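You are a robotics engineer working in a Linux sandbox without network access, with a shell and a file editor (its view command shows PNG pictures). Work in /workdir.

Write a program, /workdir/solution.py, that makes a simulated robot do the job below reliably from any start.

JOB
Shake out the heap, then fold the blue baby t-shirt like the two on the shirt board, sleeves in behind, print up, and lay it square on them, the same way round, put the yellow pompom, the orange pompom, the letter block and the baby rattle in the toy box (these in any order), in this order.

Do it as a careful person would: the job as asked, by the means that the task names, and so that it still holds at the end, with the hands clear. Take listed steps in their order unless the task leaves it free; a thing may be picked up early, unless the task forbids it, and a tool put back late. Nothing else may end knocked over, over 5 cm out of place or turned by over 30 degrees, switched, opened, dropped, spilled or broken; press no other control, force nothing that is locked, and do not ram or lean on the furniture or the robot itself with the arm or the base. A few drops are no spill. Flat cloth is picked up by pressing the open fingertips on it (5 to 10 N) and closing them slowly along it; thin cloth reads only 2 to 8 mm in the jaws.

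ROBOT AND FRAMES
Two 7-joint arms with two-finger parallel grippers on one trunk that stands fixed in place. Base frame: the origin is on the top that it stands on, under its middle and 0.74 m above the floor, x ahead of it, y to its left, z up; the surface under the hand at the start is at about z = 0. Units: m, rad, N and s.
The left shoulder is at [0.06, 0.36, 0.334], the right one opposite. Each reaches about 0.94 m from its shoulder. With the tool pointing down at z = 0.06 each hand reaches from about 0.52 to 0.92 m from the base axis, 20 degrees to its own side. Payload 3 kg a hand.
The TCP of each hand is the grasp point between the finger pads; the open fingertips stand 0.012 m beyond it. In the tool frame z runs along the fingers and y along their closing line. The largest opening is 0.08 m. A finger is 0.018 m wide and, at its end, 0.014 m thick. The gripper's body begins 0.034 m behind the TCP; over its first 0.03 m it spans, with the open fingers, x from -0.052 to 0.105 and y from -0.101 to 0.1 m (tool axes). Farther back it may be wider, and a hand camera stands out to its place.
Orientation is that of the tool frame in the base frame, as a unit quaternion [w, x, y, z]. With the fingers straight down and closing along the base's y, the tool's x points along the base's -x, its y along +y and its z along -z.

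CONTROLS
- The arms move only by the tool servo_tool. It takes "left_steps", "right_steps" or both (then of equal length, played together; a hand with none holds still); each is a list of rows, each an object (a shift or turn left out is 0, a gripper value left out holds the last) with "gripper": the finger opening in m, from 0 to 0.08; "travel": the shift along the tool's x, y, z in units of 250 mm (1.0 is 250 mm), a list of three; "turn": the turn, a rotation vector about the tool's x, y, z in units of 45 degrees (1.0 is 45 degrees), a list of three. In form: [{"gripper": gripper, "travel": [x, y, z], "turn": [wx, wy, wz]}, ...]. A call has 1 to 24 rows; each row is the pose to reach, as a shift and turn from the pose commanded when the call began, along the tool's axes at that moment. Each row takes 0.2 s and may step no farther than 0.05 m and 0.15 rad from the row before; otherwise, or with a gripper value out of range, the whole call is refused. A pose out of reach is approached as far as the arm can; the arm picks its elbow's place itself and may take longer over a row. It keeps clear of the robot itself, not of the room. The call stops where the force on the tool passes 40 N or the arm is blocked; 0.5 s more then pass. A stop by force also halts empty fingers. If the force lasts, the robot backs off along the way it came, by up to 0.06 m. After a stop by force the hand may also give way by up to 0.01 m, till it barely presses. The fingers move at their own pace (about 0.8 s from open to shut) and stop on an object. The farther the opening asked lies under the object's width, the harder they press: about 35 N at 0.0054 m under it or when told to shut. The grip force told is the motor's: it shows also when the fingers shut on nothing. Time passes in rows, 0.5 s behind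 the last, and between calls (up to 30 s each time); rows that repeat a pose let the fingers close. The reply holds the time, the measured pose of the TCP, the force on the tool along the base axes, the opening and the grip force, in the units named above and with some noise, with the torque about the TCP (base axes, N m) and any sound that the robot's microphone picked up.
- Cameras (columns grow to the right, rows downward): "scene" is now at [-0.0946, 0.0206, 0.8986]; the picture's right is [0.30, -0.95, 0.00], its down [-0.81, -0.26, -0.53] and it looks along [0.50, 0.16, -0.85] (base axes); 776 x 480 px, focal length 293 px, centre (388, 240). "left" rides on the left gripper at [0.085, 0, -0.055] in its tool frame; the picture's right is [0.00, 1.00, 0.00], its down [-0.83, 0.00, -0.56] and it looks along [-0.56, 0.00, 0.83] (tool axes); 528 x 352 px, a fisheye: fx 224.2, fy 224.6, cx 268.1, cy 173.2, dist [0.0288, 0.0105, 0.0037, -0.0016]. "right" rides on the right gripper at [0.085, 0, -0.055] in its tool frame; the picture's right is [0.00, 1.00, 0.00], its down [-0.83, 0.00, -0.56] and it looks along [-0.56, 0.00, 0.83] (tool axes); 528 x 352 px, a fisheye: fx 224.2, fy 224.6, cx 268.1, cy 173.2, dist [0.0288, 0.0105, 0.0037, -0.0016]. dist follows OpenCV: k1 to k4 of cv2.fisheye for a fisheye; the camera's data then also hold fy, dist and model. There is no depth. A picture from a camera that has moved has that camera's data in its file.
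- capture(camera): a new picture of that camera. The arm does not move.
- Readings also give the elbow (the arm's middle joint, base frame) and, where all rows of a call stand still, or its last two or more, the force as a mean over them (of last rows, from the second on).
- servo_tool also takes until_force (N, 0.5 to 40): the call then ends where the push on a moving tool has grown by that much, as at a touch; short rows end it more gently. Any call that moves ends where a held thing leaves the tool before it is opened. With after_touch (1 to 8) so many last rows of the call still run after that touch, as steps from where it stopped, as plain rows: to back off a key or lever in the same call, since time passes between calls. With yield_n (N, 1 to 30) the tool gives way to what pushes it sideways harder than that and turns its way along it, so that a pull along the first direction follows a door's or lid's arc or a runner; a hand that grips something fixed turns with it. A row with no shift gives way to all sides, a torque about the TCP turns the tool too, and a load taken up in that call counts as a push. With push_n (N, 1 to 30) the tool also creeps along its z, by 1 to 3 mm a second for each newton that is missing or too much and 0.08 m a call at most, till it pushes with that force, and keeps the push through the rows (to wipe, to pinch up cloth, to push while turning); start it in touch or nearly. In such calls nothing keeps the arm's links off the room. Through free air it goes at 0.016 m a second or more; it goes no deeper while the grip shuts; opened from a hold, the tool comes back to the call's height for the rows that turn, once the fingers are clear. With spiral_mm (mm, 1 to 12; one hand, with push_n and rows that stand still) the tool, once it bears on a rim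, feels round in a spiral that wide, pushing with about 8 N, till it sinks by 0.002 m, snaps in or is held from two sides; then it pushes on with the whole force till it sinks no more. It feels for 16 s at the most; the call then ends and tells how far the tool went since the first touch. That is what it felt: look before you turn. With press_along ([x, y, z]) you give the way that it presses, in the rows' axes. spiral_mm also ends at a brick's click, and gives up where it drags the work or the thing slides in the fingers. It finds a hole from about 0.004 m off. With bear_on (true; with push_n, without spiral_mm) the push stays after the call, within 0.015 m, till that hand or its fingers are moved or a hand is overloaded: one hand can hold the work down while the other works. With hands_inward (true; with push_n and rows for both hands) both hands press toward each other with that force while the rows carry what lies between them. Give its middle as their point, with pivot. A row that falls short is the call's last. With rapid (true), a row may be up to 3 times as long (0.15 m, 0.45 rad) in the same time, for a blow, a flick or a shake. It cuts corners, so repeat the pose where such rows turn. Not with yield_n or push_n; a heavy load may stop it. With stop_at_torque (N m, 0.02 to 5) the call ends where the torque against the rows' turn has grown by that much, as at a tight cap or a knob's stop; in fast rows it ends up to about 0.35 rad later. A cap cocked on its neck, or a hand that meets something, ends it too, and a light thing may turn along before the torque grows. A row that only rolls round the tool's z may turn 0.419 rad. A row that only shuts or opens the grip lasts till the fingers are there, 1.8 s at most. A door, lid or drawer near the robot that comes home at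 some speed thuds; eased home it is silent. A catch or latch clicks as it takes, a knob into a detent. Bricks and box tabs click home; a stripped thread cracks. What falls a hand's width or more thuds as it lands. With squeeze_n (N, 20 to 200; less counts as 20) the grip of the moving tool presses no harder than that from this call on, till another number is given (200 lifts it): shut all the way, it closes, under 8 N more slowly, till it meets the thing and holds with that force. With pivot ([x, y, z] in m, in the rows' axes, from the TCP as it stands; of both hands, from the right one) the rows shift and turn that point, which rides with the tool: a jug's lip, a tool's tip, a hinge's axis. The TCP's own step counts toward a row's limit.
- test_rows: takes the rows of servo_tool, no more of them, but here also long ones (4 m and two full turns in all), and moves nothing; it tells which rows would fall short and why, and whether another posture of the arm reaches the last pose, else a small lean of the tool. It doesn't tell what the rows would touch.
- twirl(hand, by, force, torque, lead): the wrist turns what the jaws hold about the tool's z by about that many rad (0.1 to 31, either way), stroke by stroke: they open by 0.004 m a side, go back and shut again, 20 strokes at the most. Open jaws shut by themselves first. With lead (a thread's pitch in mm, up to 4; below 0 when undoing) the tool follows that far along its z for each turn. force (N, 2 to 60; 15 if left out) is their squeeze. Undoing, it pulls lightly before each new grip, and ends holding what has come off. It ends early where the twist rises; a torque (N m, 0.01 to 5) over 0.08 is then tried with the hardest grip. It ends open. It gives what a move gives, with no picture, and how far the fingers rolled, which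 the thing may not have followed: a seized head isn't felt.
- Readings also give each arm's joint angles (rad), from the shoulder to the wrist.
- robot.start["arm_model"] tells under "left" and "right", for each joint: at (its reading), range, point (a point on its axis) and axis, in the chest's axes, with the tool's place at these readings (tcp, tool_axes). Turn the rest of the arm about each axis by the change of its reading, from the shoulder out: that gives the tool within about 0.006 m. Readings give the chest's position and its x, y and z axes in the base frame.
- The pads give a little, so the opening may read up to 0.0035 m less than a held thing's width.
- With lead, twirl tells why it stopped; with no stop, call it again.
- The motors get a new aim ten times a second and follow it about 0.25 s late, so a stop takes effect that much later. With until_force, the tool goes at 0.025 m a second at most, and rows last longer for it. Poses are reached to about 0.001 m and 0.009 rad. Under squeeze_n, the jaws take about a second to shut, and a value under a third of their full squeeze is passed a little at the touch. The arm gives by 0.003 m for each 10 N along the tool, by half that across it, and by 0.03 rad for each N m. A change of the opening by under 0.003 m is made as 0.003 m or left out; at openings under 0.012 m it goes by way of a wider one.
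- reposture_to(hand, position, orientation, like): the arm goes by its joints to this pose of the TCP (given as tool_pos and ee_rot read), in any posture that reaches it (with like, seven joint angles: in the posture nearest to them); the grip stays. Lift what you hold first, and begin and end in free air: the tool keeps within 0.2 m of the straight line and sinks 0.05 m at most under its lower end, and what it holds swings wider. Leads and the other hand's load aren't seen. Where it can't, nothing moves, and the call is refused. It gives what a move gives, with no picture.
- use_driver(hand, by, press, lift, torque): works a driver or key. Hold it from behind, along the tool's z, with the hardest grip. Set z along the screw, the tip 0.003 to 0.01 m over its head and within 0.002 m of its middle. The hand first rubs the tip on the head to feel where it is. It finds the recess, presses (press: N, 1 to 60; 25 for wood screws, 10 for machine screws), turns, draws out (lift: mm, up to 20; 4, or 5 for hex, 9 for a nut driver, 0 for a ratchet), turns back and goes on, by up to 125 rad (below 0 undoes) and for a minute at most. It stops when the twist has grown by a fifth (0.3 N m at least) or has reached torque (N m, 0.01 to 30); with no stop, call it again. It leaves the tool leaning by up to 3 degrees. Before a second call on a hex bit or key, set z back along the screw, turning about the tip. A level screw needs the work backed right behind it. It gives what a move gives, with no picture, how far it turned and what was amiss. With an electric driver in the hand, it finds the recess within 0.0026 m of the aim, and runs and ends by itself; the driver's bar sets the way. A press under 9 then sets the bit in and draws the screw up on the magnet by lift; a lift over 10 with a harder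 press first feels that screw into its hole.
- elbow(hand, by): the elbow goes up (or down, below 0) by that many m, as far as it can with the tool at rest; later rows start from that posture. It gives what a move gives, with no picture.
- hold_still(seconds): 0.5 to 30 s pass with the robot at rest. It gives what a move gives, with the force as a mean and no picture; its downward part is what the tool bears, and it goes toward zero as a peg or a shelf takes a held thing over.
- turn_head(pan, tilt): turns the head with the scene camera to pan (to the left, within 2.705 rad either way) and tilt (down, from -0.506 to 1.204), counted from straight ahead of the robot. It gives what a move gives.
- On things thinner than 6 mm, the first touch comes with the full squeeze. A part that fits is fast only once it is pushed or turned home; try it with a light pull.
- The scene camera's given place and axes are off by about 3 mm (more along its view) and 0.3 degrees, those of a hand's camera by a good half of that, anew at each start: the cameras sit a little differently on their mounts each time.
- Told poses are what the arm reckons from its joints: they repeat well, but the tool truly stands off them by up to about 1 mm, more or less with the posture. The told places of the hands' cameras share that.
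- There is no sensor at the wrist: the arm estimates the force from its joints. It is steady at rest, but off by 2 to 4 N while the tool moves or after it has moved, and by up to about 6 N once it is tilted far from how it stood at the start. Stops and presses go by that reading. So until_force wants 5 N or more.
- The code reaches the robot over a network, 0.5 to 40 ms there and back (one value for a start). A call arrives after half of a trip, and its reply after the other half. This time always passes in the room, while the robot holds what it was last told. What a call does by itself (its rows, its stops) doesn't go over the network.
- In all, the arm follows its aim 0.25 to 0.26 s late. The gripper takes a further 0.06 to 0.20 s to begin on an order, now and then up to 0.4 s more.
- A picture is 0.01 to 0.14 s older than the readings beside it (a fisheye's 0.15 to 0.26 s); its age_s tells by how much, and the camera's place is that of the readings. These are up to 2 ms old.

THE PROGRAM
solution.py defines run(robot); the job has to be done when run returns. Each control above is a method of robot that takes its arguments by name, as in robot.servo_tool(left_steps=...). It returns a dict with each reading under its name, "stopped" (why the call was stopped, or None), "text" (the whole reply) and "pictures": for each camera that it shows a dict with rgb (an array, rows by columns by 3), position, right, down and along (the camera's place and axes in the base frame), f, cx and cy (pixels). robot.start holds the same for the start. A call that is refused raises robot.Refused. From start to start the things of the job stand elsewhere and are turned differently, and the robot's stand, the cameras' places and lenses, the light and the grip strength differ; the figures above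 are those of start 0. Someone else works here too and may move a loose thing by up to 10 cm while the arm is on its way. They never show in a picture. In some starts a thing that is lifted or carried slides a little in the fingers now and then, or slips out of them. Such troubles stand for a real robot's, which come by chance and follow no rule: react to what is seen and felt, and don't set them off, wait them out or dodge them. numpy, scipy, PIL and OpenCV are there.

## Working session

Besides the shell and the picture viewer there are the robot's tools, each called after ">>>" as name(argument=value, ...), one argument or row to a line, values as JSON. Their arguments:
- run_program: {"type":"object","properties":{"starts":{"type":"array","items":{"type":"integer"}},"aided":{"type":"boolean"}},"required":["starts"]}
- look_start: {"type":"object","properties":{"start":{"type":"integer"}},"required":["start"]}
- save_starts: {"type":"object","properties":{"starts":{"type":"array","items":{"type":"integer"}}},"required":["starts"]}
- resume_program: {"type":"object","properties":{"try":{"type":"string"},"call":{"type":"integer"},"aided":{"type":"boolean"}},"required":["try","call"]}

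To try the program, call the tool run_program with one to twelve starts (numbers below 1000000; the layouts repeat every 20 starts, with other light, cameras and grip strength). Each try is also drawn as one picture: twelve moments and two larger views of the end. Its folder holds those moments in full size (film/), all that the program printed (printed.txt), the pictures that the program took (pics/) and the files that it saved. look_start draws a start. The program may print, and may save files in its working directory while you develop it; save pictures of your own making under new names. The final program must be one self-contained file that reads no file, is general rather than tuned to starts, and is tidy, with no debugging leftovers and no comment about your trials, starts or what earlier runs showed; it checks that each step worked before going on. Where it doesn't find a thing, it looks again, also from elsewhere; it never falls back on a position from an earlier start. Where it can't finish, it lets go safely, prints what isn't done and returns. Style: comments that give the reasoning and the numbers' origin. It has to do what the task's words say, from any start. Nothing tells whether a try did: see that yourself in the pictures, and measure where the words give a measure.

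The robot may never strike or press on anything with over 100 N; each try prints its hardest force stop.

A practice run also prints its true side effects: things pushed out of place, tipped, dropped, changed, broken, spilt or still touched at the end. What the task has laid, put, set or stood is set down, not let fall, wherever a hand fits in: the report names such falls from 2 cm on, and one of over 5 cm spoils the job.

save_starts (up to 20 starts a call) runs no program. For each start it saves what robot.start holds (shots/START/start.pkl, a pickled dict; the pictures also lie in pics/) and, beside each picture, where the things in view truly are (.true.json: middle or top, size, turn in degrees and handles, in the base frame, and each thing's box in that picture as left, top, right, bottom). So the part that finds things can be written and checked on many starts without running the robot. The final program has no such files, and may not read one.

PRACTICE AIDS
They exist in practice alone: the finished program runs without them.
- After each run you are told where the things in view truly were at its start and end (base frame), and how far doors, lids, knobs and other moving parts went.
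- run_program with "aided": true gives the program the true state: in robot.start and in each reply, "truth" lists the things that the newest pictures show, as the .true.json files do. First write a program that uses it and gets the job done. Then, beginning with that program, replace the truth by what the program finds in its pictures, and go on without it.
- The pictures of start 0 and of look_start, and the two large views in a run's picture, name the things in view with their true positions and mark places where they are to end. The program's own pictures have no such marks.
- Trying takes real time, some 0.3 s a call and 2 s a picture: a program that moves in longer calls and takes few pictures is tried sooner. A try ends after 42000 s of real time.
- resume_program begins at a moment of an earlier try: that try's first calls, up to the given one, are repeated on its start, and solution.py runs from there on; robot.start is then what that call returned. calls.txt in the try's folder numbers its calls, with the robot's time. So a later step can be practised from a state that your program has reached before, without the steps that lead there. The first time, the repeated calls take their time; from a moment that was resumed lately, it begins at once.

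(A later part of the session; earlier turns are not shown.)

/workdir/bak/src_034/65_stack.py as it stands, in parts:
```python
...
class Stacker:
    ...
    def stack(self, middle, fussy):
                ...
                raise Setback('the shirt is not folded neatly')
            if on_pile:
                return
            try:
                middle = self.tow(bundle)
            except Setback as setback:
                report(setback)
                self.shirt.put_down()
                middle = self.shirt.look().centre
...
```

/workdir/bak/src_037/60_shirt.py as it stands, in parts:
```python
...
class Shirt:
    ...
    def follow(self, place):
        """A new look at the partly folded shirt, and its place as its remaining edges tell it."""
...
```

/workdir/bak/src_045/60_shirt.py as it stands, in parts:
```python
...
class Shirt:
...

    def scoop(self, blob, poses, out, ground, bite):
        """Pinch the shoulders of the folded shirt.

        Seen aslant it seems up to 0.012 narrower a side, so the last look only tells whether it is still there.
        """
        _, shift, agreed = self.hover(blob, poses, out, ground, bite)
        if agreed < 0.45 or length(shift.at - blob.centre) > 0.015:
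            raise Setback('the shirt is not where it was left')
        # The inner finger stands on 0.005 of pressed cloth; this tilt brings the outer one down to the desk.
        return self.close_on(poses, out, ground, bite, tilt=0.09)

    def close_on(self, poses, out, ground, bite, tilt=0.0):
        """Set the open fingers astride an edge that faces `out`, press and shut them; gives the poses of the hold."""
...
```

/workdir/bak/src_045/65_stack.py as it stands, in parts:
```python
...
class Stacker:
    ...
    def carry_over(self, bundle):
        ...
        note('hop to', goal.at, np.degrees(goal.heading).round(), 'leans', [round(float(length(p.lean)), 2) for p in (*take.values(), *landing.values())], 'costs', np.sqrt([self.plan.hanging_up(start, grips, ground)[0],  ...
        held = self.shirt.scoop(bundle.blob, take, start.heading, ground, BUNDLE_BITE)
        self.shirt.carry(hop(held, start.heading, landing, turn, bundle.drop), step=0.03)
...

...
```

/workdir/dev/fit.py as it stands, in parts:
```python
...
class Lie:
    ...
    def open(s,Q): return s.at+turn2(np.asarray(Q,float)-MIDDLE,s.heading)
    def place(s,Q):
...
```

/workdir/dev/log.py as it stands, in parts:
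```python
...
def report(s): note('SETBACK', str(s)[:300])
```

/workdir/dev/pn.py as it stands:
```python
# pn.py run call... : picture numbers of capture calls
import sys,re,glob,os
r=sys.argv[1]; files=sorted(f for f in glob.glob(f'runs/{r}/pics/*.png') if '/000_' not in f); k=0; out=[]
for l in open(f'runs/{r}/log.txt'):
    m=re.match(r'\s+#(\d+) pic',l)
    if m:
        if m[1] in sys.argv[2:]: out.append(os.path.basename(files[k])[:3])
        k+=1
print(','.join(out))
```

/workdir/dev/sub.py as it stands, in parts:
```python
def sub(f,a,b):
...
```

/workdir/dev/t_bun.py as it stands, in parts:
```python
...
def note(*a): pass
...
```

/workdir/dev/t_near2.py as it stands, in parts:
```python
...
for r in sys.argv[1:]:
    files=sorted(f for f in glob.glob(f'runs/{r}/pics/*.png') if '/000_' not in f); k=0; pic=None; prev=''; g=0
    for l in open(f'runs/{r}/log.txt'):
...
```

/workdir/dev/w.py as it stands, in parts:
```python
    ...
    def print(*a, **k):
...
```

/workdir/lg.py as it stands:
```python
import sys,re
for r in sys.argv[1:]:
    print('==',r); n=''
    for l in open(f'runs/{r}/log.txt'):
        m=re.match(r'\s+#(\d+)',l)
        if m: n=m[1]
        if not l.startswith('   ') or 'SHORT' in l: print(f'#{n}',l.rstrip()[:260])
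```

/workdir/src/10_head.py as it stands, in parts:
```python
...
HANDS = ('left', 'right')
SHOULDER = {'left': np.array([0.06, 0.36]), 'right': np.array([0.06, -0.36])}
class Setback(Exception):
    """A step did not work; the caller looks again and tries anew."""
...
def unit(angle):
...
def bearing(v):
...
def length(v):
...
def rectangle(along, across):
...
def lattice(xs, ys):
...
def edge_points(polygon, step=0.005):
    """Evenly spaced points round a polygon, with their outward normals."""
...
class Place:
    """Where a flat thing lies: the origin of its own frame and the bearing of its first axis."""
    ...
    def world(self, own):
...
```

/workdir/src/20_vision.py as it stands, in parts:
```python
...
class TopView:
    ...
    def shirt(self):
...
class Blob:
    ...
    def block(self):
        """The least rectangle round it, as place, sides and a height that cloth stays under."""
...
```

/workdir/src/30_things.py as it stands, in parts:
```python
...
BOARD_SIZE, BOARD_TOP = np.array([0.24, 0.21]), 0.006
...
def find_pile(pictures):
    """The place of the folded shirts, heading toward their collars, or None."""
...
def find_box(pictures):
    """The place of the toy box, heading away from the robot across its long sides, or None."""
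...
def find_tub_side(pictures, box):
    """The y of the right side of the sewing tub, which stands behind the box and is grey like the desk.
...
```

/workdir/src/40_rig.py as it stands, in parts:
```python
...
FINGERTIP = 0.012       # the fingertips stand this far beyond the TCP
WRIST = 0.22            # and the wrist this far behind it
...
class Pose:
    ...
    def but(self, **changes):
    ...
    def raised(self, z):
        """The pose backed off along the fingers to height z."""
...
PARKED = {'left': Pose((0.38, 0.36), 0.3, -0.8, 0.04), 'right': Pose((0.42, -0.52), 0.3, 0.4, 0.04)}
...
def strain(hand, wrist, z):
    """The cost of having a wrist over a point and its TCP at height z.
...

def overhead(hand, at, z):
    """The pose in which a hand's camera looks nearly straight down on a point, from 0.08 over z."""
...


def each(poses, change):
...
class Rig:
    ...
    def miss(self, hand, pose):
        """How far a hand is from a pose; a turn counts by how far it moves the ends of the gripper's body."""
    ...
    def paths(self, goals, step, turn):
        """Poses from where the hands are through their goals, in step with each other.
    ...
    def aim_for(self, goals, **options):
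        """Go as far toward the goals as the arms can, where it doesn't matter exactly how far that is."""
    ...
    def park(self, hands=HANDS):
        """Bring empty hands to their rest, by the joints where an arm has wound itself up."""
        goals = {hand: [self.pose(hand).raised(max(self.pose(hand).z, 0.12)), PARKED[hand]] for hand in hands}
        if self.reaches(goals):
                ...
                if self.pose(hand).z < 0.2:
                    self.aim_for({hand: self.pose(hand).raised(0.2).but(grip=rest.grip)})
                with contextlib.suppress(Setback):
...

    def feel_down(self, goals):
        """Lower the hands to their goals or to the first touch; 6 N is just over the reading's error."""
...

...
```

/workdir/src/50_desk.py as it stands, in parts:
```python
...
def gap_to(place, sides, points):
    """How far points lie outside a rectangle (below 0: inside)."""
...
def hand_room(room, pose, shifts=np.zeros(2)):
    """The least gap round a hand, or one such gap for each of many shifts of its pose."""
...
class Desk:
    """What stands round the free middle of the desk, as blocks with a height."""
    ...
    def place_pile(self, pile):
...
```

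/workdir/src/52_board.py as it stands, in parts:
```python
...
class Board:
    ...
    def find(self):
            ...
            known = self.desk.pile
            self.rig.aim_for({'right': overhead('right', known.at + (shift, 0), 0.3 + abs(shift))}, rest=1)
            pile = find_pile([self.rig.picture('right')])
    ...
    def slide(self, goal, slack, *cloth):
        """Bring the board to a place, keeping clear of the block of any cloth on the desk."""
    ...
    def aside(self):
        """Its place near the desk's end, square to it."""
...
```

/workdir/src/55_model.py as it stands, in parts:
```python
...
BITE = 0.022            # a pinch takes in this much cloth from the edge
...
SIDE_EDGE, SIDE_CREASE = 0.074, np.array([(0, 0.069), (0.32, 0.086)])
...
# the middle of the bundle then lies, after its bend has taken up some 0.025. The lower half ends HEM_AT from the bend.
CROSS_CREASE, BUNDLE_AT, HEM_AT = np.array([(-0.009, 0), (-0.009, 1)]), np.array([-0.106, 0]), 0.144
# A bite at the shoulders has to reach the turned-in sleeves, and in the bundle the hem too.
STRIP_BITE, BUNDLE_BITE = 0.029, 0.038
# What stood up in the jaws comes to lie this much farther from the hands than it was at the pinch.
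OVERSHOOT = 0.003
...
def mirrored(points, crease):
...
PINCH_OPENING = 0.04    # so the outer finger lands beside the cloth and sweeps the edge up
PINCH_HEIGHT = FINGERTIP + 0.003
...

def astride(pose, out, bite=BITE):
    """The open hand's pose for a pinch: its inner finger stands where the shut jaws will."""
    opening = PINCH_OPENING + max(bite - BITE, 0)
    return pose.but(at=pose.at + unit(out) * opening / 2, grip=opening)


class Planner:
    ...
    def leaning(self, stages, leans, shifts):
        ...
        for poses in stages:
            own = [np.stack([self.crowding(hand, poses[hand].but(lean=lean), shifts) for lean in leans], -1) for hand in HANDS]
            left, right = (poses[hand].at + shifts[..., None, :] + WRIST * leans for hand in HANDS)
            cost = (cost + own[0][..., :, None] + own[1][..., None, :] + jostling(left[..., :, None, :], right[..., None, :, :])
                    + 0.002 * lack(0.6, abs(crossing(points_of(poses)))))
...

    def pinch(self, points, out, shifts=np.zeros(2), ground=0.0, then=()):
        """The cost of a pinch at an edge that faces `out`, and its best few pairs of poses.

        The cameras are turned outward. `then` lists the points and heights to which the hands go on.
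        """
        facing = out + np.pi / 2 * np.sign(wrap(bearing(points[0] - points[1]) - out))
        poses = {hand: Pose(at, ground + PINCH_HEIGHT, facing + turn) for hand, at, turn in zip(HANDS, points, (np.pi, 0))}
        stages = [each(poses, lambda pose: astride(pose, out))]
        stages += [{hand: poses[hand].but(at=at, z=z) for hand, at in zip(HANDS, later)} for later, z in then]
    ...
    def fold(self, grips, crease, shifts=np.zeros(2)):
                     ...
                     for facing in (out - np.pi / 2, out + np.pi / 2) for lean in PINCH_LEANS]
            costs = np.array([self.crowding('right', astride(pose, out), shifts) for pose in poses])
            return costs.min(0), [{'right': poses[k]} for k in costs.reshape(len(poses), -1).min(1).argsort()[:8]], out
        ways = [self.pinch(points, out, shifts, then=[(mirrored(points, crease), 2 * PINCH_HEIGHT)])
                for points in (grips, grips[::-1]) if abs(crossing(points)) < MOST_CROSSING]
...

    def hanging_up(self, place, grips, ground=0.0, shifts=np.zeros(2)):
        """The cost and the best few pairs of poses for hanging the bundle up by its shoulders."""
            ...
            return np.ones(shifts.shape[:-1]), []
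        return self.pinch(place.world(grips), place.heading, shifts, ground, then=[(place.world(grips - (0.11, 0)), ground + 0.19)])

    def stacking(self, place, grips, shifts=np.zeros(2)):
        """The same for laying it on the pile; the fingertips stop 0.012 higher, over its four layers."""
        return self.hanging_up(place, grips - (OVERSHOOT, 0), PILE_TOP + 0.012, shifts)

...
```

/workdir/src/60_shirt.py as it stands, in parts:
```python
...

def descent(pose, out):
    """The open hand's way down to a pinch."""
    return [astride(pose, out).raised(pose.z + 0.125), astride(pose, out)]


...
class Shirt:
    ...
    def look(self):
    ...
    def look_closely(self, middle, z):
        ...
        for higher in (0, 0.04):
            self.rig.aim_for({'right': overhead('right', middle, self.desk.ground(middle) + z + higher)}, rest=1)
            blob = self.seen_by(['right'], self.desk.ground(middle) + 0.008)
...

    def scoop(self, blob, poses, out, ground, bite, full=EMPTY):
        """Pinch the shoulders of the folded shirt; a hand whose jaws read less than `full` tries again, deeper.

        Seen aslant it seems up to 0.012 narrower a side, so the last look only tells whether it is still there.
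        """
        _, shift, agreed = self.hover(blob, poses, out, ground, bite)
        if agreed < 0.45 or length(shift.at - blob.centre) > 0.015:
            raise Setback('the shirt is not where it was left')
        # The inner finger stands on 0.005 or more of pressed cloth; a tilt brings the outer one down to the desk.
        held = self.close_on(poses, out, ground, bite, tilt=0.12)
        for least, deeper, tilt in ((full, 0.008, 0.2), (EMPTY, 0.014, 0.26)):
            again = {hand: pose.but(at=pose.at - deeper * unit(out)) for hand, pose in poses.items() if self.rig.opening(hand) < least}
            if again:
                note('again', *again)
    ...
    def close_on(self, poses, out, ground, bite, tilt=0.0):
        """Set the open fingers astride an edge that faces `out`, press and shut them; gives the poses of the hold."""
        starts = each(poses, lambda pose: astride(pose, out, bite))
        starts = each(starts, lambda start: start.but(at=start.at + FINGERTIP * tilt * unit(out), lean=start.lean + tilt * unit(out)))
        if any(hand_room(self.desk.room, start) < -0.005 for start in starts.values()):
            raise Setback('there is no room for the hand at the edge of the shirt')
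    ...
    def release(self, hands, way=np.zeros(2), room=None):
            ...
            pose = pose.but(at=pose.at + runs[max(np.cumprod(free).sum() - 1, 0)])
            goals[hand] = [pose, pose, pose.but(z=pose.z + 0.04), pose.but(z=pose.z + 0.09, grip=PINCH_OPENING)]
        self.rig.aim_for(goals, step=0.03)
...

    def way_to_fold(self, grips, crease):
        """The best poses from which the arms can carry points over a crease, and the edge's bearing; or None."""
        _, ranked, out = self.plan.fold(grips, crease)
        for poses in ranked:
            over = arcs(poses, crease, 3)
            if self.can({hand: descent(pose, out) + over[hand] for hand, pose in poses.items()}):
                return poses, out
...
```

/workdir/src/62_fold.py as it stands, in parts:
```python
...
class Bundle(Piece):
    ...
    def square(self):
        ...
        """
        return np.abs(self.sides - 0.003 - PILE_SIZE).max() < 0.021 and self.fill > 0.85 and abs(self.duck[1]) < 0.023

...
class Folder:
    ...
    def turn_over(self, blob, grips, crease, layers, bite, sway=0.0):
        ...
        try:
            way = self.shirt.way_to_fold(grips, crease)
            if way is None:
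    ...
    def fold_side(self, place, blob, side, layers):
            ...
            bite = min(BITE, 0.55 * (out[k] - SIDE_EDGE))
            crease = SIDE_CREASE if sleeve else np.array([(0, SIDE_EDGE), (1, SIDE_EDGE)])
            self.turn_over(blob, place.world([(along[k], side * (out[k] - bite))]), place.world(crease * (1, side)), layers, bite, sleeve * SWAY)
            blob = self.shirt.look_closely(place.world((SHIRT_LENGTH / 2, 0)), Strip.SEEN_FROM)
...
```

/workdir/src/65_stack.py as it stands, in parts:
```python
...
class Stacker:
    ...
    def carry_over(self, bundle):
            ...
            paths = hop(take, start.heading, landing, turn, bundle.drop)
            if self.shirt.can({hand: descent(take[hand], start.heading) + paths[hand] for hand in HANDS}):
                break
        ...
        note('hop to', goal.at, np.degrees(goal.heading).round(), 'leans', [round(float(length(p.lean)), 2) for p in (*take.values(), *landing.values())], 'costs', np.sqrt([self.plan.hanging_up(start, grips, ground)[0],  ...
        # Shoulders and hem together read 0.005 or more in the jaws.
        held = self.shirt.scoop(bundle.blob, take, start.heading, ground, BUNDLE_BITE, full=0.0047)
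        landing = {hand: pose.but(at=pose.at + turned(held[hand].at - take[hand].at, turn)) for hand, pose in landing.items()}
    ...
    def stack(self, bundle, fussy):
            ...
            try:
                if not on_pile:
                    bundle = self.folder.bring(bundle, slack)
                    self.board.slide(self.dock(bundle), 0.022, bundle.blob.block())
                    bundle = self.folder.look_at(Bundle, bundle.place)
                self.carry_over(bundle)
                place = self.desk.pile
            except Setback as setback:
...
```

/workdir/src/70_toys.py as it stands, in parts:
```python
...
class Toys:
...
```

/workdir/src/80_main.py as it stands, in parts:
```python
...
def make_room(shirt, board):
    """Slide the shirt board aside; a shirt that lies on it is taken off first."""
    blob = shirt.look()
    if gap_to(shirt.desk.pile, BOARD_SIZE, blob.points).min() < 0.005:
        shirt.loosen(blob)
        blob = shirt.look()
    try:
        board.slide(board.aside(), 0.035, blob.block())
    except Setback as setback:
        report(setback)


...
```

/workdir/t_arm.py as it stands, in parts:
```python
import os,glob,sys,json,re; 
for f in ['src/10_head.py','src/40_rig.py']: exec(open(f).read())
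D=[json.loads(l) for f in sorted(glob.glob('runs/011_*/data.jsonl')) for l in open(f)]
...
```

```bash
cd /workdir; sed -n '/#109 /,/#139 /p' runs/046_start25/log.txt | grep -v test: | sed 's/stopped in row.*/STOP/; s/ e0\.[0-9]*//g; s/\[[0-9]*s t=[0-9.]*\]//' | cut -c1-130 | grep -v "^ *#[0-9]*  *[0-9]* r:.*w[34][09]" ; P=$(python3 dev/pn.py 046_start25 $(seq 107 139)); echo $P; python3 tv.py $(for p in $(echo $P | tr ',' ' '); do echo 046_start25:$((10#$p)); done)
```

```text
side 1 edges [0.129 0.128 0.125 0.121 0.151 0.15  0.147 0.135]
fold leans [0.12]
   #116 pic right
   #118  4 until_force r:[0.334,-0.404,0.018] Fz5 w39.6 STOP
   #119  7 push_n r:[0.328,-0.385,0.018] Fz5 w3.3  
   #120  1 r:[0.328,-0.385,0.018] Fz1 w3.3  
   #121  8 r:[0.3,-0.296,0.028] Fz2 w3.3  
   #122  1 r:[0.3,-0.296,0.027] Fz2 w17.4  
   #123  7 r:[0.291,-0.268,0.037] Fz-1 w17.4  SHORT
      WHY  | [-0.27, 0.14, 0.42, 3.03, -0.67, 0.12, 0.53] [0.18, -0.36, 0.64]
   #124  6 r:[0.291,-0.268,0.037] Fz-2 w17.4  SHORT
      WHY  | [-0.27, 0.14, 0.42, 3.03, -0.67, 0.13, 0.53] [0.18, -0.36, 0.64]
   #125  6 r:[0.291,-0.268,0.037] Fz-2 w17.4  SHORT
      WHY  | [-0.27, 0.14, 0.42, 3.03, -0.67, 0.13, 0.53] [0.18, -0.36, 0.64]
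   #126  6 r:[0.291,-0.268,0.037] Fz-1 w17.4  SHORT
      WHY  | [-0.27, 0.14, 0.42, 3.03, -0.67, 0.13, 0.53] [0.18, -0.36, 0.64]
   #127  6 r:[0.291,-0.268,0.037] Fz-1 w17.4  SHORT
      WHY  | [-0.27, 0.14, 0.42, 3.03, -0.67, 0.13, 0.53] [0.18, -0.36, 0.64]
      WHY  | [-0.26, 0.14, 0.42, 3.03, -0.67, 0.13, 0.53] [0.18, -0.36, 0.64]
      WHY  | [-0.26, 0.14, 0.42, 3.03, -0.67, 0.13, 0.53] [0.18, -0.36, 0.64]
      WHY  | [-0.26, 0.14, 0.42, 3.03, -0.67, 0.13, 0.53] [0.18, -0.36, 0.64]
      WHY  | [-0.26, 0.14, 0.42, 3.03, -0.67, 0.13, 0.53] [0.18, -0.36, 0.64]
      WHY  | [-0.26, 0.14, 0.42, 3.03, -0.67, 0.13, 0.53] [0.18, -0.36, 0.64]
   #133 pic right
      WHY  | [-0.26, 0.14, 0.42, 3.03, -0.67, 0.13, 0.53] [0.18, -0.36, 0.64]
      WHY  | [-0.26, 0.14, 0.42, 3.03, -0.67, 0.13, 0.53] [0.18, -0.36, 0.64]
      WHY  | [-0.26, 0.14, 0.42, 3.03, -0.67, 0.13, 0.53] [0.18, -0.36, 0.64]
      WHY  | [-0.26, 0.14, 0.42, 3.03, -0.67, 0.13, 0.53] [0.18, -0.36, 0.64]
      WHY  | [-0.26, 0.14, 0.42, 3.03, -0.67, 0.13, 0.53] [0.18, -0.36, 0.64]
   #139 pic right
140,159,166
```

View /workdir/pics/a.png

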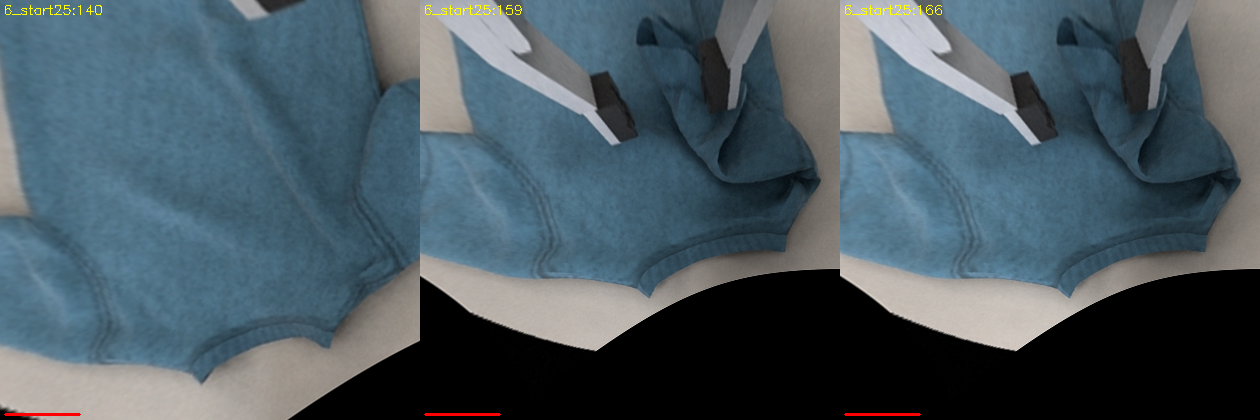

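```bash
cd /workdir; cat dev/sub.py; cat > /tmp/ed.py <<'EOF'
import sys; sys.path.insert(0,'dev')
from sub import sub
# ---- model
sub('55_model.py','''CROSS_CREASE, BUNDLE_AT, HEM_AT = np.array([(-0.009, 0), (-0.009, 1)]), np.array([-0.106, 0]), 0.144
# A bite at the shoulders has to reach the turned-in sleeves, and in the bundle the hem too.
STRIP_BITE, BUNDLE_BITE = 0.029, 0.038
''','''CROSS_CREASE, BUNDLE_AT, HEM_AT = np.array([(-0.011, 0), (-0.011, 1)]), np.array([-0.107, 0]), 0.143
# A bite at the shoulders has to reach the turned-in sleeves, and in the bundle the hem too. The inner finger then
# stands on 0.005 or more of pressed cloth; a tilt of the hand brings the outer one down to the desk.
STRIP_BITE, BUNDLE_BITE, TILT = 0.029, 0.038, 0.12
''')
sub('55_model.py','''def astride(pose, out, bite=BITE):
    """The open hand's pose for a pinch: its inner finger stands where the shut jaws will."""
    opening = PINCH_OPENING + max(bite - BITE, 0)
    return pose.but(at=pose.at + unit(out) * opening / 2, grip=opening)
''','''def astride(pose, out, bite=BITE, tilt=0.0):
    """The open hand's pose for a pinch: its inner finger stands where the shut jaws will."""
    opening = PINCH_OPENING + max(bite - BITE, 0)
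    return pose.but(at=pose.at + unit(out) * (opening / 2 + FINGERTIP * tilt), grip=opening, lean=pose.lean + tilt * unit(out))
''')
sub('55_model.py','''    def pinch(self, points, out, shifts=np.zeros(2), ground=0.0, then=()):
        """The cost of a pinch at an edge that faces `out`, and its best few pairs of poses.

        The cameras are turned outward. `then` lists the points and heights to which the hands go on.
''','''    def pinch(self, points, out, shifts=np.zeros(2), ground=0.0, stance=(), then=()):
        """The cost of a pinch at an edge that faces `out`, and its best few pairs of poses.

        The cameras are turned outward. `stance` is bite and tilt; `then` lists the points and heights that follow.
''')
sub('55_model.py','stages = [each(poses, lambda pose: astride(pose, out))]','stages = [each(poses, lambda pose: astride(pose, out, *stance))]')
sub('55_model.py','''            costs = np.array([self.crowding('right', astride(pose, out), shifts) for pose in poses])
''','''            end = mirrored(grips[0], crease) - WIPE * unit(out) + shifts
            costs = np.array([self.crowding('right', astride(pose, out), shifts) + 0.2 * strain('right', end + WRIST * pose.lean, pose.z)
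                              for pose in poses])
''')
sub('55_model.py','''ways = [self.pinch(points, out, shifts, then=[(mirrored(points, crease), 2 * PINCH_HEIGHT)])''','''ways = [self.pinch(points, out, shifts, stance=(STRIP_BITE, TILT), then=[(mirrored(points, crease), 2 * PINCH_HEIGHT)])''')
sub('55_model.py','''    def hanging_up(self, place, grips, ground=0.0, shifts=np.zeros(2)):''','''    def hanging_up(self, place, grips, ground=0.0, shifts=np.zeros(2), stance=(BUNDLE_BITE, TILT)):''')
sub('55_model.py','''shifts, ground, then=[(place.world(grips - (0.11, 0)), ground + 0.19)])''','''shifts, ground, stance, [(place.world(grips - (0.11, 0)), ground + 0.19)])''')
sub('55_model.py','''PILE_TOP + 0.012, shifts)''','''PILE_TOP + 0.012, shifts, stance=())''')
# ---- rig
sub('40_rig.py','''def overhead(hand, at, z):''','''def unfolded(hand, pose):
    """The pose, leant away from the shoulder if the wrist is within 0.28 of it, where the elbow is bent to its limit."""
    arm = pose.at + WRIST * pose.lean - SHOULDER[hand]
    return pose.but(lean=pose.lean + unit(bearing(arm)) * max(0.28 - length(arm), 0) / WRIST)


def overhead(hand, at, z):''')
sub('40_rig.py','''    def feel_down(self, goals):''','''    def view_from(self, pose):
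        """Bring the right hand's camera to a pose; an arm that gets stuck starts anew from its rest."""
        self.aim_for({'right': pose}, rest=1)
        if self.miss('right', pose) > 0.05:
            self.park(['right'])
            self.aim_for({'right': pose}, rest=1)

    def feel_down(self, goals):''')
sub('40_rig.py','''        goals = {hand: [self.pose(hand).raised(max(self.pose(hand).z, 0.12)), PARKED[hand]] for hand in hands}''','''        goals = {hand: [unfolded(hand, self.pose(hand).raised(max(self.pose(hand).z, 0.12))), PARKED[hand]] for hand in hands}''')
sub('40_rig.py','''self.aim_for({hand: self.pose(hand).raised(0.2).but(grip=rest.grip)})''','''self.aim_for({hand: unfolded(hand, self.pose(hand).raised(0.2).but(grip=rest.grip))})''')
sub('52_board.py','''self.rig.aim_for({'right': overhead('right', known.at + (shift, 0), 0.3 + abs(shift))}, rest=1)''','''self.rig.view_from(overhead('right', known.at + (shift, 0), 0.3 + abs(shift)))''')
# ---- shirt
sub('60_shirt.py','''def descent(pose, out):
    """The open hand's way down to a pinch."""
    return [astride(pose, out).raised(pose.z + 0.125), astride(pose, out)]
''','''def descent(pose, out, *stance):
    """The open hand's way down to a pinch. Only its last stretch goes along the tilted fingers."""
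    return [astride(pose, out, *stance[:1]).raised(pose.z + 0.125), astride(pose, out, *stance)]
''')
sub('60_shirt.py','''self.rig.aim_for({'right': overhead('right', middle, self.desk.ground(middle) + z + higher)}, rest=1)''','''self.rig.view_from(overhead('right', middle, self.desk.ground(middle) + z + higher))''')
sub('60_shirt.py','''    def scoop(self, blob, poses, out, ground, bite, full=EMPTY):
        """Pinch the shoulders of the folded shirt; a hand whose jaws read less than `full` tries again, deeper.

        Seen aslant it seems up to 0.012 narrower a side, so the last look only tells whether it is still there.
        """
        _, shift, agreed = self.hover(blob, poses, out, ground, bite)
        if agreed < 0.45 or length(shift.at - blob.centre) > 0.015:
            raise Setback('the shirt is not where it was left')
        # The inner finger stands on 0.005 or more of pressed cloth; a tilt brings the outer one down to the desk.
        held = self.close_on(poses, out, ground, bite, tilt=0.12)
        for least, deeper, tilt in ((full, 0.008, 0.2), (EMPTY, 0.014, 0.26)):
            again = {hand: pose.but(at=pose.at - deeper * unit(out)) for hand, pose in poses.items() if self.rig.opening(hand) < least}
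''','''    def scoop(self, blob, poses, out, ground, bite):
        """Pinch the shoulders of the folded shirt; a hand that stays empty tries again, deeper and more tilted.

        Seen aslant its thick edges seem up to 0.017 off, so the last look only tells whether it is still there.
        """
        _, shift, agreed = self.hover(blob, poses, out, ground, bite)
        if agreed < 0.45 or length(shift.at - blob.centre) > 0.024:
            raise Setback('the shirt is not where it was left')
        held = self.close_on(poses, out, ground, bite, TILT)
        for deeper, tilt in ((0.008, 0.2), (0.014, 0.26)):
            again = {hand: pose.but(at=pose.at - deeper * unit(out)) for hand, pose in poses.items() if self.rig.opening(hand) < EMPTY}
''')
sub('60_shirt.py','''        starts = each(poses, lambda pose: astride(pose, out, bite))
        starts = each(starts, lambda start: start.but(at=start.at + FINGERTIP * tilt * unit(out), lean=start.lean + tilt * unit(out)))
''','''        starts = each(poses, lambda pose: astride(pose, out, bite, tilt))
''')
sub('60_shirt.py','''goals[hand] = [pose, pose, pose.but(z=pose.z + 0.04), pose.but(z=pose.z + 0.09, grip=PINCH_OPENING)]''','''upright = unfolded(hand, pose)
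            goals[hand] = [pose, pose, upright.but(z=pose.z + 0.04), upright.but(z=pose.z + 0.09, grip=PINCH_OPENING)]'''.replace('upright','rising'))
sub('60_shirt.py','''        for poses in ranked:
            over = arcs(poses, crease, 3)
            if self.can({hand: descent(pose, out) + over[hand] for hand, pose in poses.items()}):''','''        for poses in ranked:
            over, stance = arcs(poses, crease, 3), (STRIP_BITE, TILT) if len(grips) == 2 else ()
            if self.can({hand: descent(pose, out, *stance) + over[hand] for hand, pose in poses.items()}):''')
# ---- fold
sub('62_fold.py','''< 0.021 and self.fill''','''< 0.0225 and self.fill''')
sub('62_fold.py','''            crease = SIDE_CREASE if sleeve else np.array([(0, SIDE_EDGE), (1, SIDE_EDGE)])
''','''            # As measured, a side follows less far after a sleeve that lay open, and with the collar away from the robot.
            slack = 0.13 * (out[k] - 0.17) + 0.002 * np.cos(place.heading)
            crease = SIDE_CREASE - (0, slack) if sleeve else np.array([(0, SIDE_EDGE), (1, SIDE_EDGE)])
''')
# ---- stack
sub('65_stack.py','''descent(take[hand], start.heading) + paths[hand]''','''descent(take[hand], start.heading, BUNDLE_BITE, TILT) + paths[hand]''')
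sub('65_stack.py','''        # Shoulders and hem together read 0.005 or more in the jaws.
''','')
sub('65_stack.py',''', BUNDLE_BITE, full=0.0047)''',''', BUNDLE_BITE)''')
sub('65_stack.py','''                if not on_pile:
                    bundle = self.folder.bring(bundle, slack)
                    self.board.slide(self.dock(bundle), 0.022, bundle.blob.block())
                    bundle = self.folder.look_at(Bundle, bundle.place)
                self.carry_over(bundle)
''','''                if on_pile:
                    self.board.slide(Place(DOCK, 0), 0.03)
                else:
                    bundle = self.folder.bring(bundle, slack)
                    self.board.slide(self.dock(bundle), 0.022, bundle.blob.block())
                self.carry_over(self.folder.look_at(Bundle, self.desk.pile if on_pile else bundle.place))
''')
sub('80_main.py','''    blob = shirt.look()
    if gap_to(shirt.desk.pile, BOARD_SIZE, blob.points).min() < 0.005:
        shirt.loosen(blob)
        blob = shirt.look()
    try:
        board.slide(board.aside(), 0.035, blob.block())
    except Setback as setback:
        report(setback)
''','''    for _ in range(4):
        try:
            blob = shirt.look()
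            if gap_to(shirt.desk.pile, BOARD_SIZE, blob.points).min() > 0.005:
                return board.slide(board.aside(), 0.035, blob.block())
            shirt.loosen(blob)
        except Setback as setback:
            report(setback)
            shirt.put_down()
''')
EOF
python3 /tmp/ed.py && ./build.sh w; cat dev/t_mock.py | head -70
```

```text
def sub(f,a,b):
    f='/workdir/src/'+f; s=open(f).read(); assert s.count(a)==1,(f,a,s.count(a)); open(f,'w').write(s.replace(a,b))
2093 solution.py
exec(open('/workdir/mock.py').read())
import time
YEL=(230,200,50)
for st in map(int,sys.argv[1:]):
    M=Mock(st); g=Rig(M); d=desk(st); B=Board(g,d); d.place_pile(B.aside()); S=Shirt(g,d); F=Folder(S); K=Stacker(F,B); print('== start',st,'lane',d.lane,'wall',d.wall)
    P=Place((0.3,d.lane-0.22),np.radians(25))
    M.poly=[(P.world(SHIRT.polygon),BLUE)]
    if st==0: 
        blob=S.look_closely(P.world((0.17,0)),0.42); attempt('side',lambda:F.fold_side(P,blob,1,2))
    def show(place,kind):
        M.poly=[(place.world(rectangle(0.332,0.154)),BLUE)] if kind is Strip else [(place.world(BUNDLE*(0.172,0.162)),BLUE),(place.world(rectangle(0.05,0.05)-(0.03,0)),YEL)]
    real=F.slide
    def slide(piece,goal):
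        p=real(piece,goal); show(p,type(piece)); return p
    F.slide=slide
    Q=Place(P.world((0.17,0)),P.heading); show(Q,Strip); t=time.time()
    s=attempt('bring',lambda:F.bring(F.look_at(Strip,Q),0.015**2)); print(time.time()-t)
    attempt('cross',lambda:F.turn_over(s.blob,s.place.world(s.grips),s.place.world(CROSS_CREASE),4,STRIP_BITE))
    Q=Place(s.place.world(BUNDLE_AT),s.place.heading+np.pi); show(Q,Bundle); M.z=0.008
    b=attempt('bring',lambda:F.bring(F.look_at(Bundle,Q),0.02**2))
    d.place_pile(K.dock(b)); attempt('hop',lambda:K.carry_over(b))
```

```bash
cd /workdir; cat mock.py | head -60; python3 dev/t_mock.py 0 5 2>&1 | grep -v "^   #" | cut -c1-170 | tail -40
```

```text
# dry run of the program against a kinematic stand-in, to catch coding errors
import os,glob,sys,pickle,json,traceback; os.chdir('/tmp')
for f in sorted(glob.glob('/workdir/src/[1-8]*.py')): exec(open(f).read())
sys.path.insert(0,'/workdir'); import common as C
np.set_printoptions(precision=3,suppress=True,linewidth=200)
note=print; LANE=0
src=open('/workdir/t_plan.py').read(); exec(src[src.index('PT='):src.index('if __name__')])
class Mock:
    class Refused(Exception): pass
    def __init__(s,st=0):
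        s.start=pickle.load(open(f'/workdir/shots/{st}/start.pkl','rb')); s.st={k:v for k,v in s.start.items() if k!='pictures'}
        s.poly=None; s.z=0.004; s.rows=0; s.calls=0
        s.P={h:(np.array(s.st[h+'_tool_pos']),STRAIGHT_DOWN.copy()) for h in HANDS}
    def rep(s,**k):
        for h in HANDS:
            s.st[h+'_tool_pos']=s.P[h][0].tolist(); x,y,z,w=Rotation.from_matrix(s.P[h][1]).as_quat(); s.st[h+'_ee_rot']=[w,x,y,z]
        s.calls+=1
        return {**s.st,'stopped':None,'text':'every row is in reach',**k}
    def turn_head(s,**k): return s.rep()
    def reposture_to(s,hand,position,orientation,like):
        w,x,y,z=orientation; s.P[hand]=(np.array(position),Rotation.from_quat([x,y,z,w]).as_matrix()); return s.rep()
    def hold_still(s,**k): return s.rep()
    def test_rows(s,**k): return {'text':'every row is in reach'}
    def servo_tool(s,left_steps=None,right_steps=None,rapid=False,**k):
        for h,rows in zip(HANDS,(left_steps,right_steps)):
            if not rows: continue
            assert len(rows)<=24
            p,R=s.P[h]; lp,lR=p,R
            for r in rows:
                q=p+R@np.array(r.get('travel',[0,0,0]))*0.25; Q=R@Rotation.from_rotvec(np.array(r.get('turn',[0,0,0]))*np.pi/4).as_matrix()
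                m=3 if rapid else 1
                if length(q-lp)>0.05*m or Rotation.from_matrix(lR.T@Q).magnitude()>0.15*m: raise s.Refused(f'row too long {length(q-lp)}')
                lp,lR=q,Q
                if 'gripper' in r: assert 0<=r['gripper']<=0.08; s.st[h+'_gripper_width']=max(r['gripper'],0.004)
            lp=lp.copy(); lp[2]=max(lp[2],0.012); s.P[h]=(lp,lR)
        s.rows+=len(left_steps or right_steps)+2.5
        return s.rep()
    def capture(s,camera):
        p=dict(s.start['pictures'][camera])
        if camera!='scene':
            t,R=s.P[camera]; p.update(position=t+R@[0.085,0,-0.055],right=R@[0,1,0],down=R@[-0.83,0,-0.56],along=R@[-0.56,0,0.83])
        im=np.full(p['rgb'].shape,150,np.uint8)
        for poly,col in s.poly:
            q=edge_points(poly,0.004)[0]; u,v=project(p,np.c_[q,np.full(len(q),s.z)])
            cv2.fillPoly(im,[np.round(np.c_[u-0.5,v-0.5]*16).astype(np.int32)],col,shift=4)
        p['rgb']=im; return s.rep(pictures={camera:p})
BLUE=(60,100,130)
def attempt(name,f):
    r0=M.rows
    try: r=f(); print('OK',name,round((M.rows-r0)*0.2,1),'s'); return r
    except (Setback,GiveUp) as e: print('setback',name,e)
    except Exception: print('ERROR',name); traceback.print_exc()
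if False:
    M=Mock(0); g=Rig(M); d=desk(0); S=Shirt(g,d)
    P=Place((0.55,-0.3),np.radians(130)); M.poly=[(P.world(SHIRT.polygon),BLUE)]
    blob=attempt('look',S.look); place=SHIRT.find(blob)[0]
    attempt('loosen',lambda:S.loosen(blob)); attempt('stretch',lambda:S.stretch_out(blob,0))
    for h in HOLDS: print(attempt('lay',lambda:S.lay_out(place,blob,h)))
    P=Place((0.55,-0.06),np.radians(230)); M.poly=[(P.world(SHIRT.polygon),BLUE)]
    attempt('open',S.open_out)
OK bring 0.9 s
0.5422556400299072
fold leans [-0.32, -0.24]
OK cross 15.0 s
bundle [ 0.359 -0.305] 205.3 sides [0.168 0.156] fill 0.98 duck [-0.028  0.   ] 655 grips [ 0.034  0.065  0.034 -0.065]
bring costs [1.033 0.023]
slide cloth to [ 0.41  -0.226] 285.0 goal [ 0.45  -0.162] -10.0
bundle [ 0.409 -0.224] 285.6 sides [0.169 0.156] fill 0.98 duck [-0.028  0.   ] 647 grips [ 0.034  0.065  0.034 -0.065]
bring costs [0.086 0.019]
slide cloth to [ 0.45  -0.162] 350.0 goal [ 0.45  -0.162] -10.0
bundle [ 0.448 -0.162] 350.1 sides [0.168 0.155] fill 0.99 duck [-0.028  0.   ] 648 grips [ 0.034  0.065  0.034 -0.064]
bring costs [0.018 0.018]
OK bring 27.7 s
dock cost 0.021
hop to [ 0.39 -0.45] 0.0 leans [0.32, 0.24, 0.32, 0.24] costs [0.013 0.013]
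OK hop 27.1 s
== start 5 lane -0.13400000000000004 wall 0.721
strip [ 0.454 -0.282] 25.0 sides [0.329 0.154] fill 1.01
upper [0.154]
bring costs [0.063 0.017]
slide cloth to [ 0.43  -0.224] 30.0 goal [ 0.43  -0.224] 30.0
strip [ 0.43  -0.224] 30.0 sides [0.329 0.154] fill 1.01
upper [0.154]
bring costs [0.017 0.017]
OK bring 12.0 s
1.1372933387756348
fold leans [-0.32, -0.12]
OK cross 15.0 s
bundle [ 0.339 -0.276] 209.9 sides [0.169 0.156] fill 0.98 duck [-0.028 -0.   ] 649 grips [ 0.034  0.065  0.034 -0.064]
bring costs [1.011 0.023]
slide cloth to [ 0.403 -0.212] 290.0 goal [ 0.45  -0.164] -10.0
bundle [ 0.402 -0.211] 290.0 sides [0.169 0.156] fill 0.98 duck [-0.028  0.   ] 651 grips [ 0.033  0.064  0.033 -0.065]
bring costs [0.057 0.019]
slide cloth to [ 0.45  -0.164] 350.0 goal [ 0.45  -0.164] -10.0
bundle [ 0.448 -0.164] 350.2 sides [0.169 0.155] fill 0.99 duck [-0.028  0.   ] 650 grips [ 0.034  0.065  0.034 -0.064]
bring costs [0.018 0.018]
OK bring 27.7 s
dock cost 0.021
hop to [ 0.39 -0.45] 0.0 leans [0.32, 0.24, 0.32, 0.24] costs [0.013 0.013]
OK hop 27.1 s
```

```bash
cd /workdir; cat > dev/t_25.py <<'EOF'
import sys,re,glob,os,json
for f in sorted(glob.glob('/workdir/src/[1-8]*.py')): exec(open(f).read())
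from PIL import Image
np.set_printoptions(precision=3,suppress=True,linewidth=200); note=print
def load(f):
    p=json.load(open(f[:-4]+'.json')); p['rgb']=np.array(Image.open(f).convert('RGB')); return p
r='046_start25'; files=sorted(f for f in glob.glob(f'runs/{r}/pics/*.png') if '/000_' not in f)
sc,cl=load(files[0]),load(files[1]); box=find_box([cl]); d=Desk(box,find_pile([sc]),find_tub_side([cl],box)); print(box.at,d.wall,d.lane,d.fixed[0][0].at)
d.place_pile(Place((0.43,d.right_end+0.115),0)); P=Planner(d)
pl=Place((0.435,-0.217),np.radians(32.6)); grips=np.array([(0.133,0.066),(0.133,-0.066)])
c,ranked,out=P.fold(pl.world(grips),pl.world(CROSS_CREASE)); print(np.sqrt(c))
for poses in ranked[:3]: print([(p.lean.round(2),hand_room(d.room,astride(p,out,STRIP_BITE,TILT)).round(3),hand_room(d.room,astride(p,out)).round(3)) for p in poses.values()])
middles = lattice(np.arange(0.36, 0.53, 0.01), d.lane + np.arange(-0.17, 0.09, 0.01))
for h in Strip.HEADINGS:
    p=Place((0,0),h); c=P.fold(p.world(grips),p.world(CROSS_CREASE),middles)[0]+P.overlap(p.world(edge_points(rectangle(.33,.2),0.03)[0]),middles,0.02); print(np.degrees(h).round(),middles[c.argmin()],np.sqrt(c.min()).round(3))
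EOF
python3 dev/t_25.py; python3 lg.py 046_start25 | sed -n '/^#227/,/^#250/p' | cut -c1-120
```

```text
[0.415 0.145] 0.7202374592411014 -0.13463123568809604 [0.615 0.179]
0.015262007377601321
[(array([-0.17,  0.27]), np.float64(0.013), np.float64(0.018)), (array([ 0.13, -0.2 ]), np.float64(-0.016), np.float64(0.016))]
[(array([-0.13,  0.2 ]), np.float64(0.013), np.float64(0.018)), (array([ 0.13, -0.2 ]), np.float64(-0.016), np.float64(0.016))]
[(array([-0.17,  0.27]), np.float64(0.013), np.float64(0.018)), (array([ 0.06, -0.1 ]), np.float64(0.0), np.float64(0.024))]
0.0 [ 0.45  -0.145] 0.026
10.0 [ 0.43  -0.305] 0.027
20.0 [ 0.43  -0.255] 0.018
30.0 [ 0.43  -0.215] 0.014
40.0 [ 0.45  -0.225] 0.021
180.0 [ 0.45  -0.145] 0.026
190.0 [ 0.44  -0.305] 0.022
200.0 [ 0.43  -0.245] 0.019
210.0 [ 0.43  -0.215] 0.015
220.0 [ 0.45  -0.225] 0.021
#227 side -1 edges [0.084 0.083 0.082 0.08  0.079 0.078 0.079 0.084]
#227 strip [ 0.442 -0.227] 39.3 sides [0.334 0.16 ] fill 0.99
#227 upper [0.158]
#227 bring costs [0.021 0.014]
#227 slide cloth to [ 0.43  -0.215] 30.0 goal [ 0.43  -0.215] 30.0
#233 strip [ 0.435 -0.218] 32.6 sides [0.33  0.164] fill 0.98
#233 upper [0.159]
#233 bring costs [0.014 0.013]
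#235 fold leans [-0.32, -0.24]
#239 SETBACK there is no room for the hand at the edge of the shirt
#244 strip [ 0.435 -0.216] 32.5 sides [0.329 0.164] fill 0.98
#244 upper [0.159]
#244 bring costs [0.014 0.013]
#246 fold leans [-0.32, -0.24]
#250 SETBACK there is no room for the hand at the edge of the shirt
```

```bash
cd /workdir; cat > /tmp/ed.py <<'EOF'
import sys; sys.path.insert(0,'dev')
from sub import sub
sub('55_model.py','''            own = [np.stack([self.crowding(hand, poses[hand].but(lean=lean), shifts) for lean in leans], -1) for hand in HANDS]
            left, right = (poses[hand].at + shifts[..., None, :] + WRIST * leans for hand in HANDS)
''','''            own = [np.stack([self.crowding(hand, poses[hand].but(lean=lean), shifts) for lean in poses[hand].lean + leans], -1)
                   for hand in HANDS]
            left, right = (poses[hand].at + shifts[..., None, :] + WRIST * (poses[hand].lean + leans) for hand in HANDS)
''')
EOF
python3 /tmp/ed.py; python3 dev/t_25.py;  python3 dev/t_mock.py 0 5 6 2>&1 | grep -E "==|goal|dock|hop|ERROR|setback|costs" | cut -c1-170 | tail -40
```

```text
[0.415 0.145] 0.7202374592411014 -0.13463123568809604 [0.615 0.179]
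0.025555720487299708
[(array([-0.17,  0.27]), np.float64(0.013), np.float64(0.018)), (array([-0.,  0.]), np.float64(0.016), np.float64(0.024))]
[(array([-0.13,  0.2 ]), np.float64(0.013), np.float64(0.018)), (array([-0.,  0.]), np.float64(0.016), np.float64(0.024))]
[(array([-0.17,  0.27]), np.float64(0.013), np.float64(0.018)), (array([-0.06,  0.1 ]), np.float64(0.02), np.float64(0.028))]
0.0 [ 0.44  -0.155] 0.03
10.0 [ 0.43  -0.305] 0.027
20.0 [ 0.41  -0.255] 0.03
30.0 [ 0.41  -0.215] 0.022
40.0 [ 0.43  -0.225] 0.025
180.0 [ 0.45  -0.145] 0.034
190.0 [ 0.44  -0.305] 0.049
200.0 [ 0.44  -0.255] 0.031
210.0 [ 0.43  -0.215] 0.025
220.0 [ 0.45  -0.215] 0.029
== start 0 lane -0.11200000000000002 wall 0.7769999999999999
setback side a side of the shirt did not fold in straight
bring costs [0.014 0.014]
bring costs [1.033 0.024]
slide cloth to [ 0.41  -0.226] 285.0 goal [ 0.45  -0.162] -10.0
bring costs [0.091 0.02 ]
slide cloth to [ 0.45  -0.162] 350.0 goal [ 0.45  -0.162] -10.0
bring costs [0.019 0.019]
dock cost 0.021
hop to [ 0.39 -0.45] 0.0 leans [0.32, 0.24, 0.32, 0.24] costs [0.013 0.013]
OK hop 27.1 s
== start 5 lane -0.13400000000000004 wall 0.721
bring costs [0.073 0.026]
slide cloth to [ 0.42  -0.214] 30.0 goal [ 0.42  -0.214] 30.0
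bring costs [0.026 0.026]
bring costs [1.006 0.023]
slide cloth to [ 0.398 -0.208] 290.0 goal [ 0.45  -0.164] -10.0
bring costs [0.049 0.02 ]
slide cloth to [ 0.45  -0.164] 350.0 goal [ 0.45  -0.164] -10.0
bring costs [0.019 0.019]
dock cost 0.021
hop to [ 0.39 -0.45] 0.0 leans [0.32, 0.24, 0.32, 0.24] costs [0.013 0.013]
OK hop 27.1 s
== start 6 lane -0.12500000000000003 wall 0.784
bring costs [0.016 0.014]
bring costs [1.044 0.024]
slide cloth to [ 0.409 -0.233] 285.0 goal [ 0.45  -0.165] -10.0
bring costs [0.111 0.02 ]
slide cloth to [ 0.45  -0.165] 350.0 goal [ 0.45  -0.165] -10.0
bring costs [0.019 0.019]
dock cost 0.021
hop to [ 0.39 -0.45] 0.0 leans [0.32, 0.24, 0.32, 0.24] costs [0.013 0.013]
OK hop 27.3 s
```

```bash
cd /workdir; cat > /tmp/ed.py <<'EOF'
import sys; sys.path.insert(0,'dev')
from sub import sub
sub('55_model.py','''# stands on 0.005 or more of pressed cloth; a tilt of the hand brings the outer one down to the desk.
''','''# stands on 0.005 or more of pressed cloth; a tilt of the hand brings the outer one down to the desk. Half that
# tilt will do, so plans ask for no more.
''')
sub('55_model.py','stance=(STRIP_BITE, TILT),','stance=(STRIP_BITE, TILT / 2),')
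sub('55_model.py','stance=(BUNDLE_BITE, TILT)):','stance=(BUNDLE_BITE, TILT / 2)):')
sub('60_shirt.py','''def descent(pose, out, *stance):
    """The open hand's way down to a pinch. Only its last stretch goes along the tilted fingers."""
    return [astride(pose, out, *stance[:1]).raised(pose.z + 0.125), astride(pose, out, *stance)]
''','''def descent(pose, out, bite=BITE):
    """The open hand's way down to a pinch."""
    return [astride(pose, out, bite).raised(pose.z + 0.125), astride(pose, out, bite)]
''')
sub('60_shirt.py','''        starts = each(poses, lambda pose: astride(pose, out, bite, tilt))
        if any(hand_room(self.desk.room, start) < -0.005 for start in starts.values()):
            raise Setback('there is no room for the hand at the edge of the shirt')
''','''        def room(tilt):
            return min(hand_room(self.desk.room, astride(pose, out, bite, tilt)) for pose in poses.values())

        tilt = next((less for less in np.linspace(tilt, 0, 7) if room(less) > 0.003), 0.0)
        if room(tilt) < -0.005:
            raise Setback('there is no room for the hand at the edge of the shirt')
        starts = each(poses, lambda pose: astride(pose, out, bite, tilt))
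''')
sub('60_shirt.py','''    def way_to_fold(self, grips, crease):''','''    def way_to_fold(self, grips, crease, bite=BITE):''')
sub('60_shirt.py','''            over, stance = arcs(poses, crease, 3), (STRIP_BITE, TILT) if len(grips) == 2 else ()
            if self.can({hand: descent(pose, out, *stance) + over[hand] for hand, pose in poses.items()}):''','''            over = arcs(poses, crease, 3)
            if self.can({hand: descent(pose, out, bite) + over[hand] for hand, pose in poses.items()}):''')
sub('62_fold.py','self.shirt.way_to_fold(grips, crease)','self.shirt.way_to_fold(grips, crease, bite)')
sub('65_stack.py','start.heading, BUNDLE_BITE, TILT) + paths','start.heading, BUNDLE_BITE) + paths')
sub('60_shirt.py','''        starts = each(poses, lambda pose: astride(pose, out, bite, tilt))
''','''        starts = each(poses, lambda pose: astride(pose, out, bite, tilt))
        if bite > 0.028: note('tilt', tilt)
''')
EOF
python3 /tmp/ed.py; python3 dev/t_25.py;  python3 dev/t_mock.py 0 5 2>&1 | grep -E "==|goal|dock|hop|ERROR|setback|tilt" | cut -c1-170 | tail -40; grep -h "dock cost" runs/046*/log.txt | sort | uniq -c
```

```text
[0.415 0.145] 0.7202374592411014 -0.13463123568809604 [0.615 0.179]
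0.017315325526966636
[(array([-0.17,  0.27]), np.float64(0.013), np.float64(0.018)), (array([ 0.06, -0.1 ]), np.float64(0.0), np.float64(0.024))]
[(array([-0.13,  0.2 ]), np.float64(0.013), np.float64(0.018)), (array([ 0.06, -0.1 ]), np.float64(0.0), np.float64(0.024))]
[(array([-0.17,  0.27]), np.float64(0.013), np.float64(0.018)), (array([-0.,  0.]), np.float64(0.016), np.float64(0.024))]
0.0 [ 0.45  -0.145] 0.026
10.0 [ 0.43  -0.305] 0.027
20.0 [ 0.43  -0.265] 0.021
30.0 [ 0.42  -0.215] 0.017
40.0 [ 0.44  -0.225] 0.022
180.0 [ 0.45  -0.145] 0.029
190.0 [ 0.44  -0.305] 0.032
200.0 [ 0.43  -0.255] 0.024
210.0 [ 0.43  -0.215] 0.019
220.0 [ 0.45  -0.215] 0.024
== start 0 lane -0.11200000000000002 wall 0.7769999999999999
setback side a side of the shirt did not fold in straight
tilt 0.12
slide cloth to [ 0.41  -0.226] 285.0 goal [ 0.45  -0.162] -10.0
slide cloth to [ 0.45  -0.162] 350.0 goal [ 0.45  -0.162] -10.0
dock cost 0.021
hop to [ 0.39 -0.45] 0.0 leans [0.32, 0.24, 0.32, 0.24] costs [0.013 0.013]
tilt 0.12
OK hop 27.1 s
== start 5 lane -0.13400000000000004 wall 0.721
slide cloth to [ 0.42  -0.214] 30.0 goal [ 0.42  -0.214] 30.0
tilt 0.09999999999999999
slide cloth to [ 0.398 -0.208] 290.0 goal [ 0.45  -0.164] -10.0
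slide cloth to [ 0.45  -0.164] 350.0 goal [ 0.45  -0.164] -10.0
dock cost 0.021
hop to [ 0.39 -0.45] 0.0 leans [0.32, 0.24, 0.32, 0.24] costs [0.013 0.013]
tilt 0.12
OK hop 27.1 s
      6 dock cost 0.013
      1 dock cost 0.014
      1 dock cost 0.02
      3 dock cost 0.021
      1 dock cost 0.023
```

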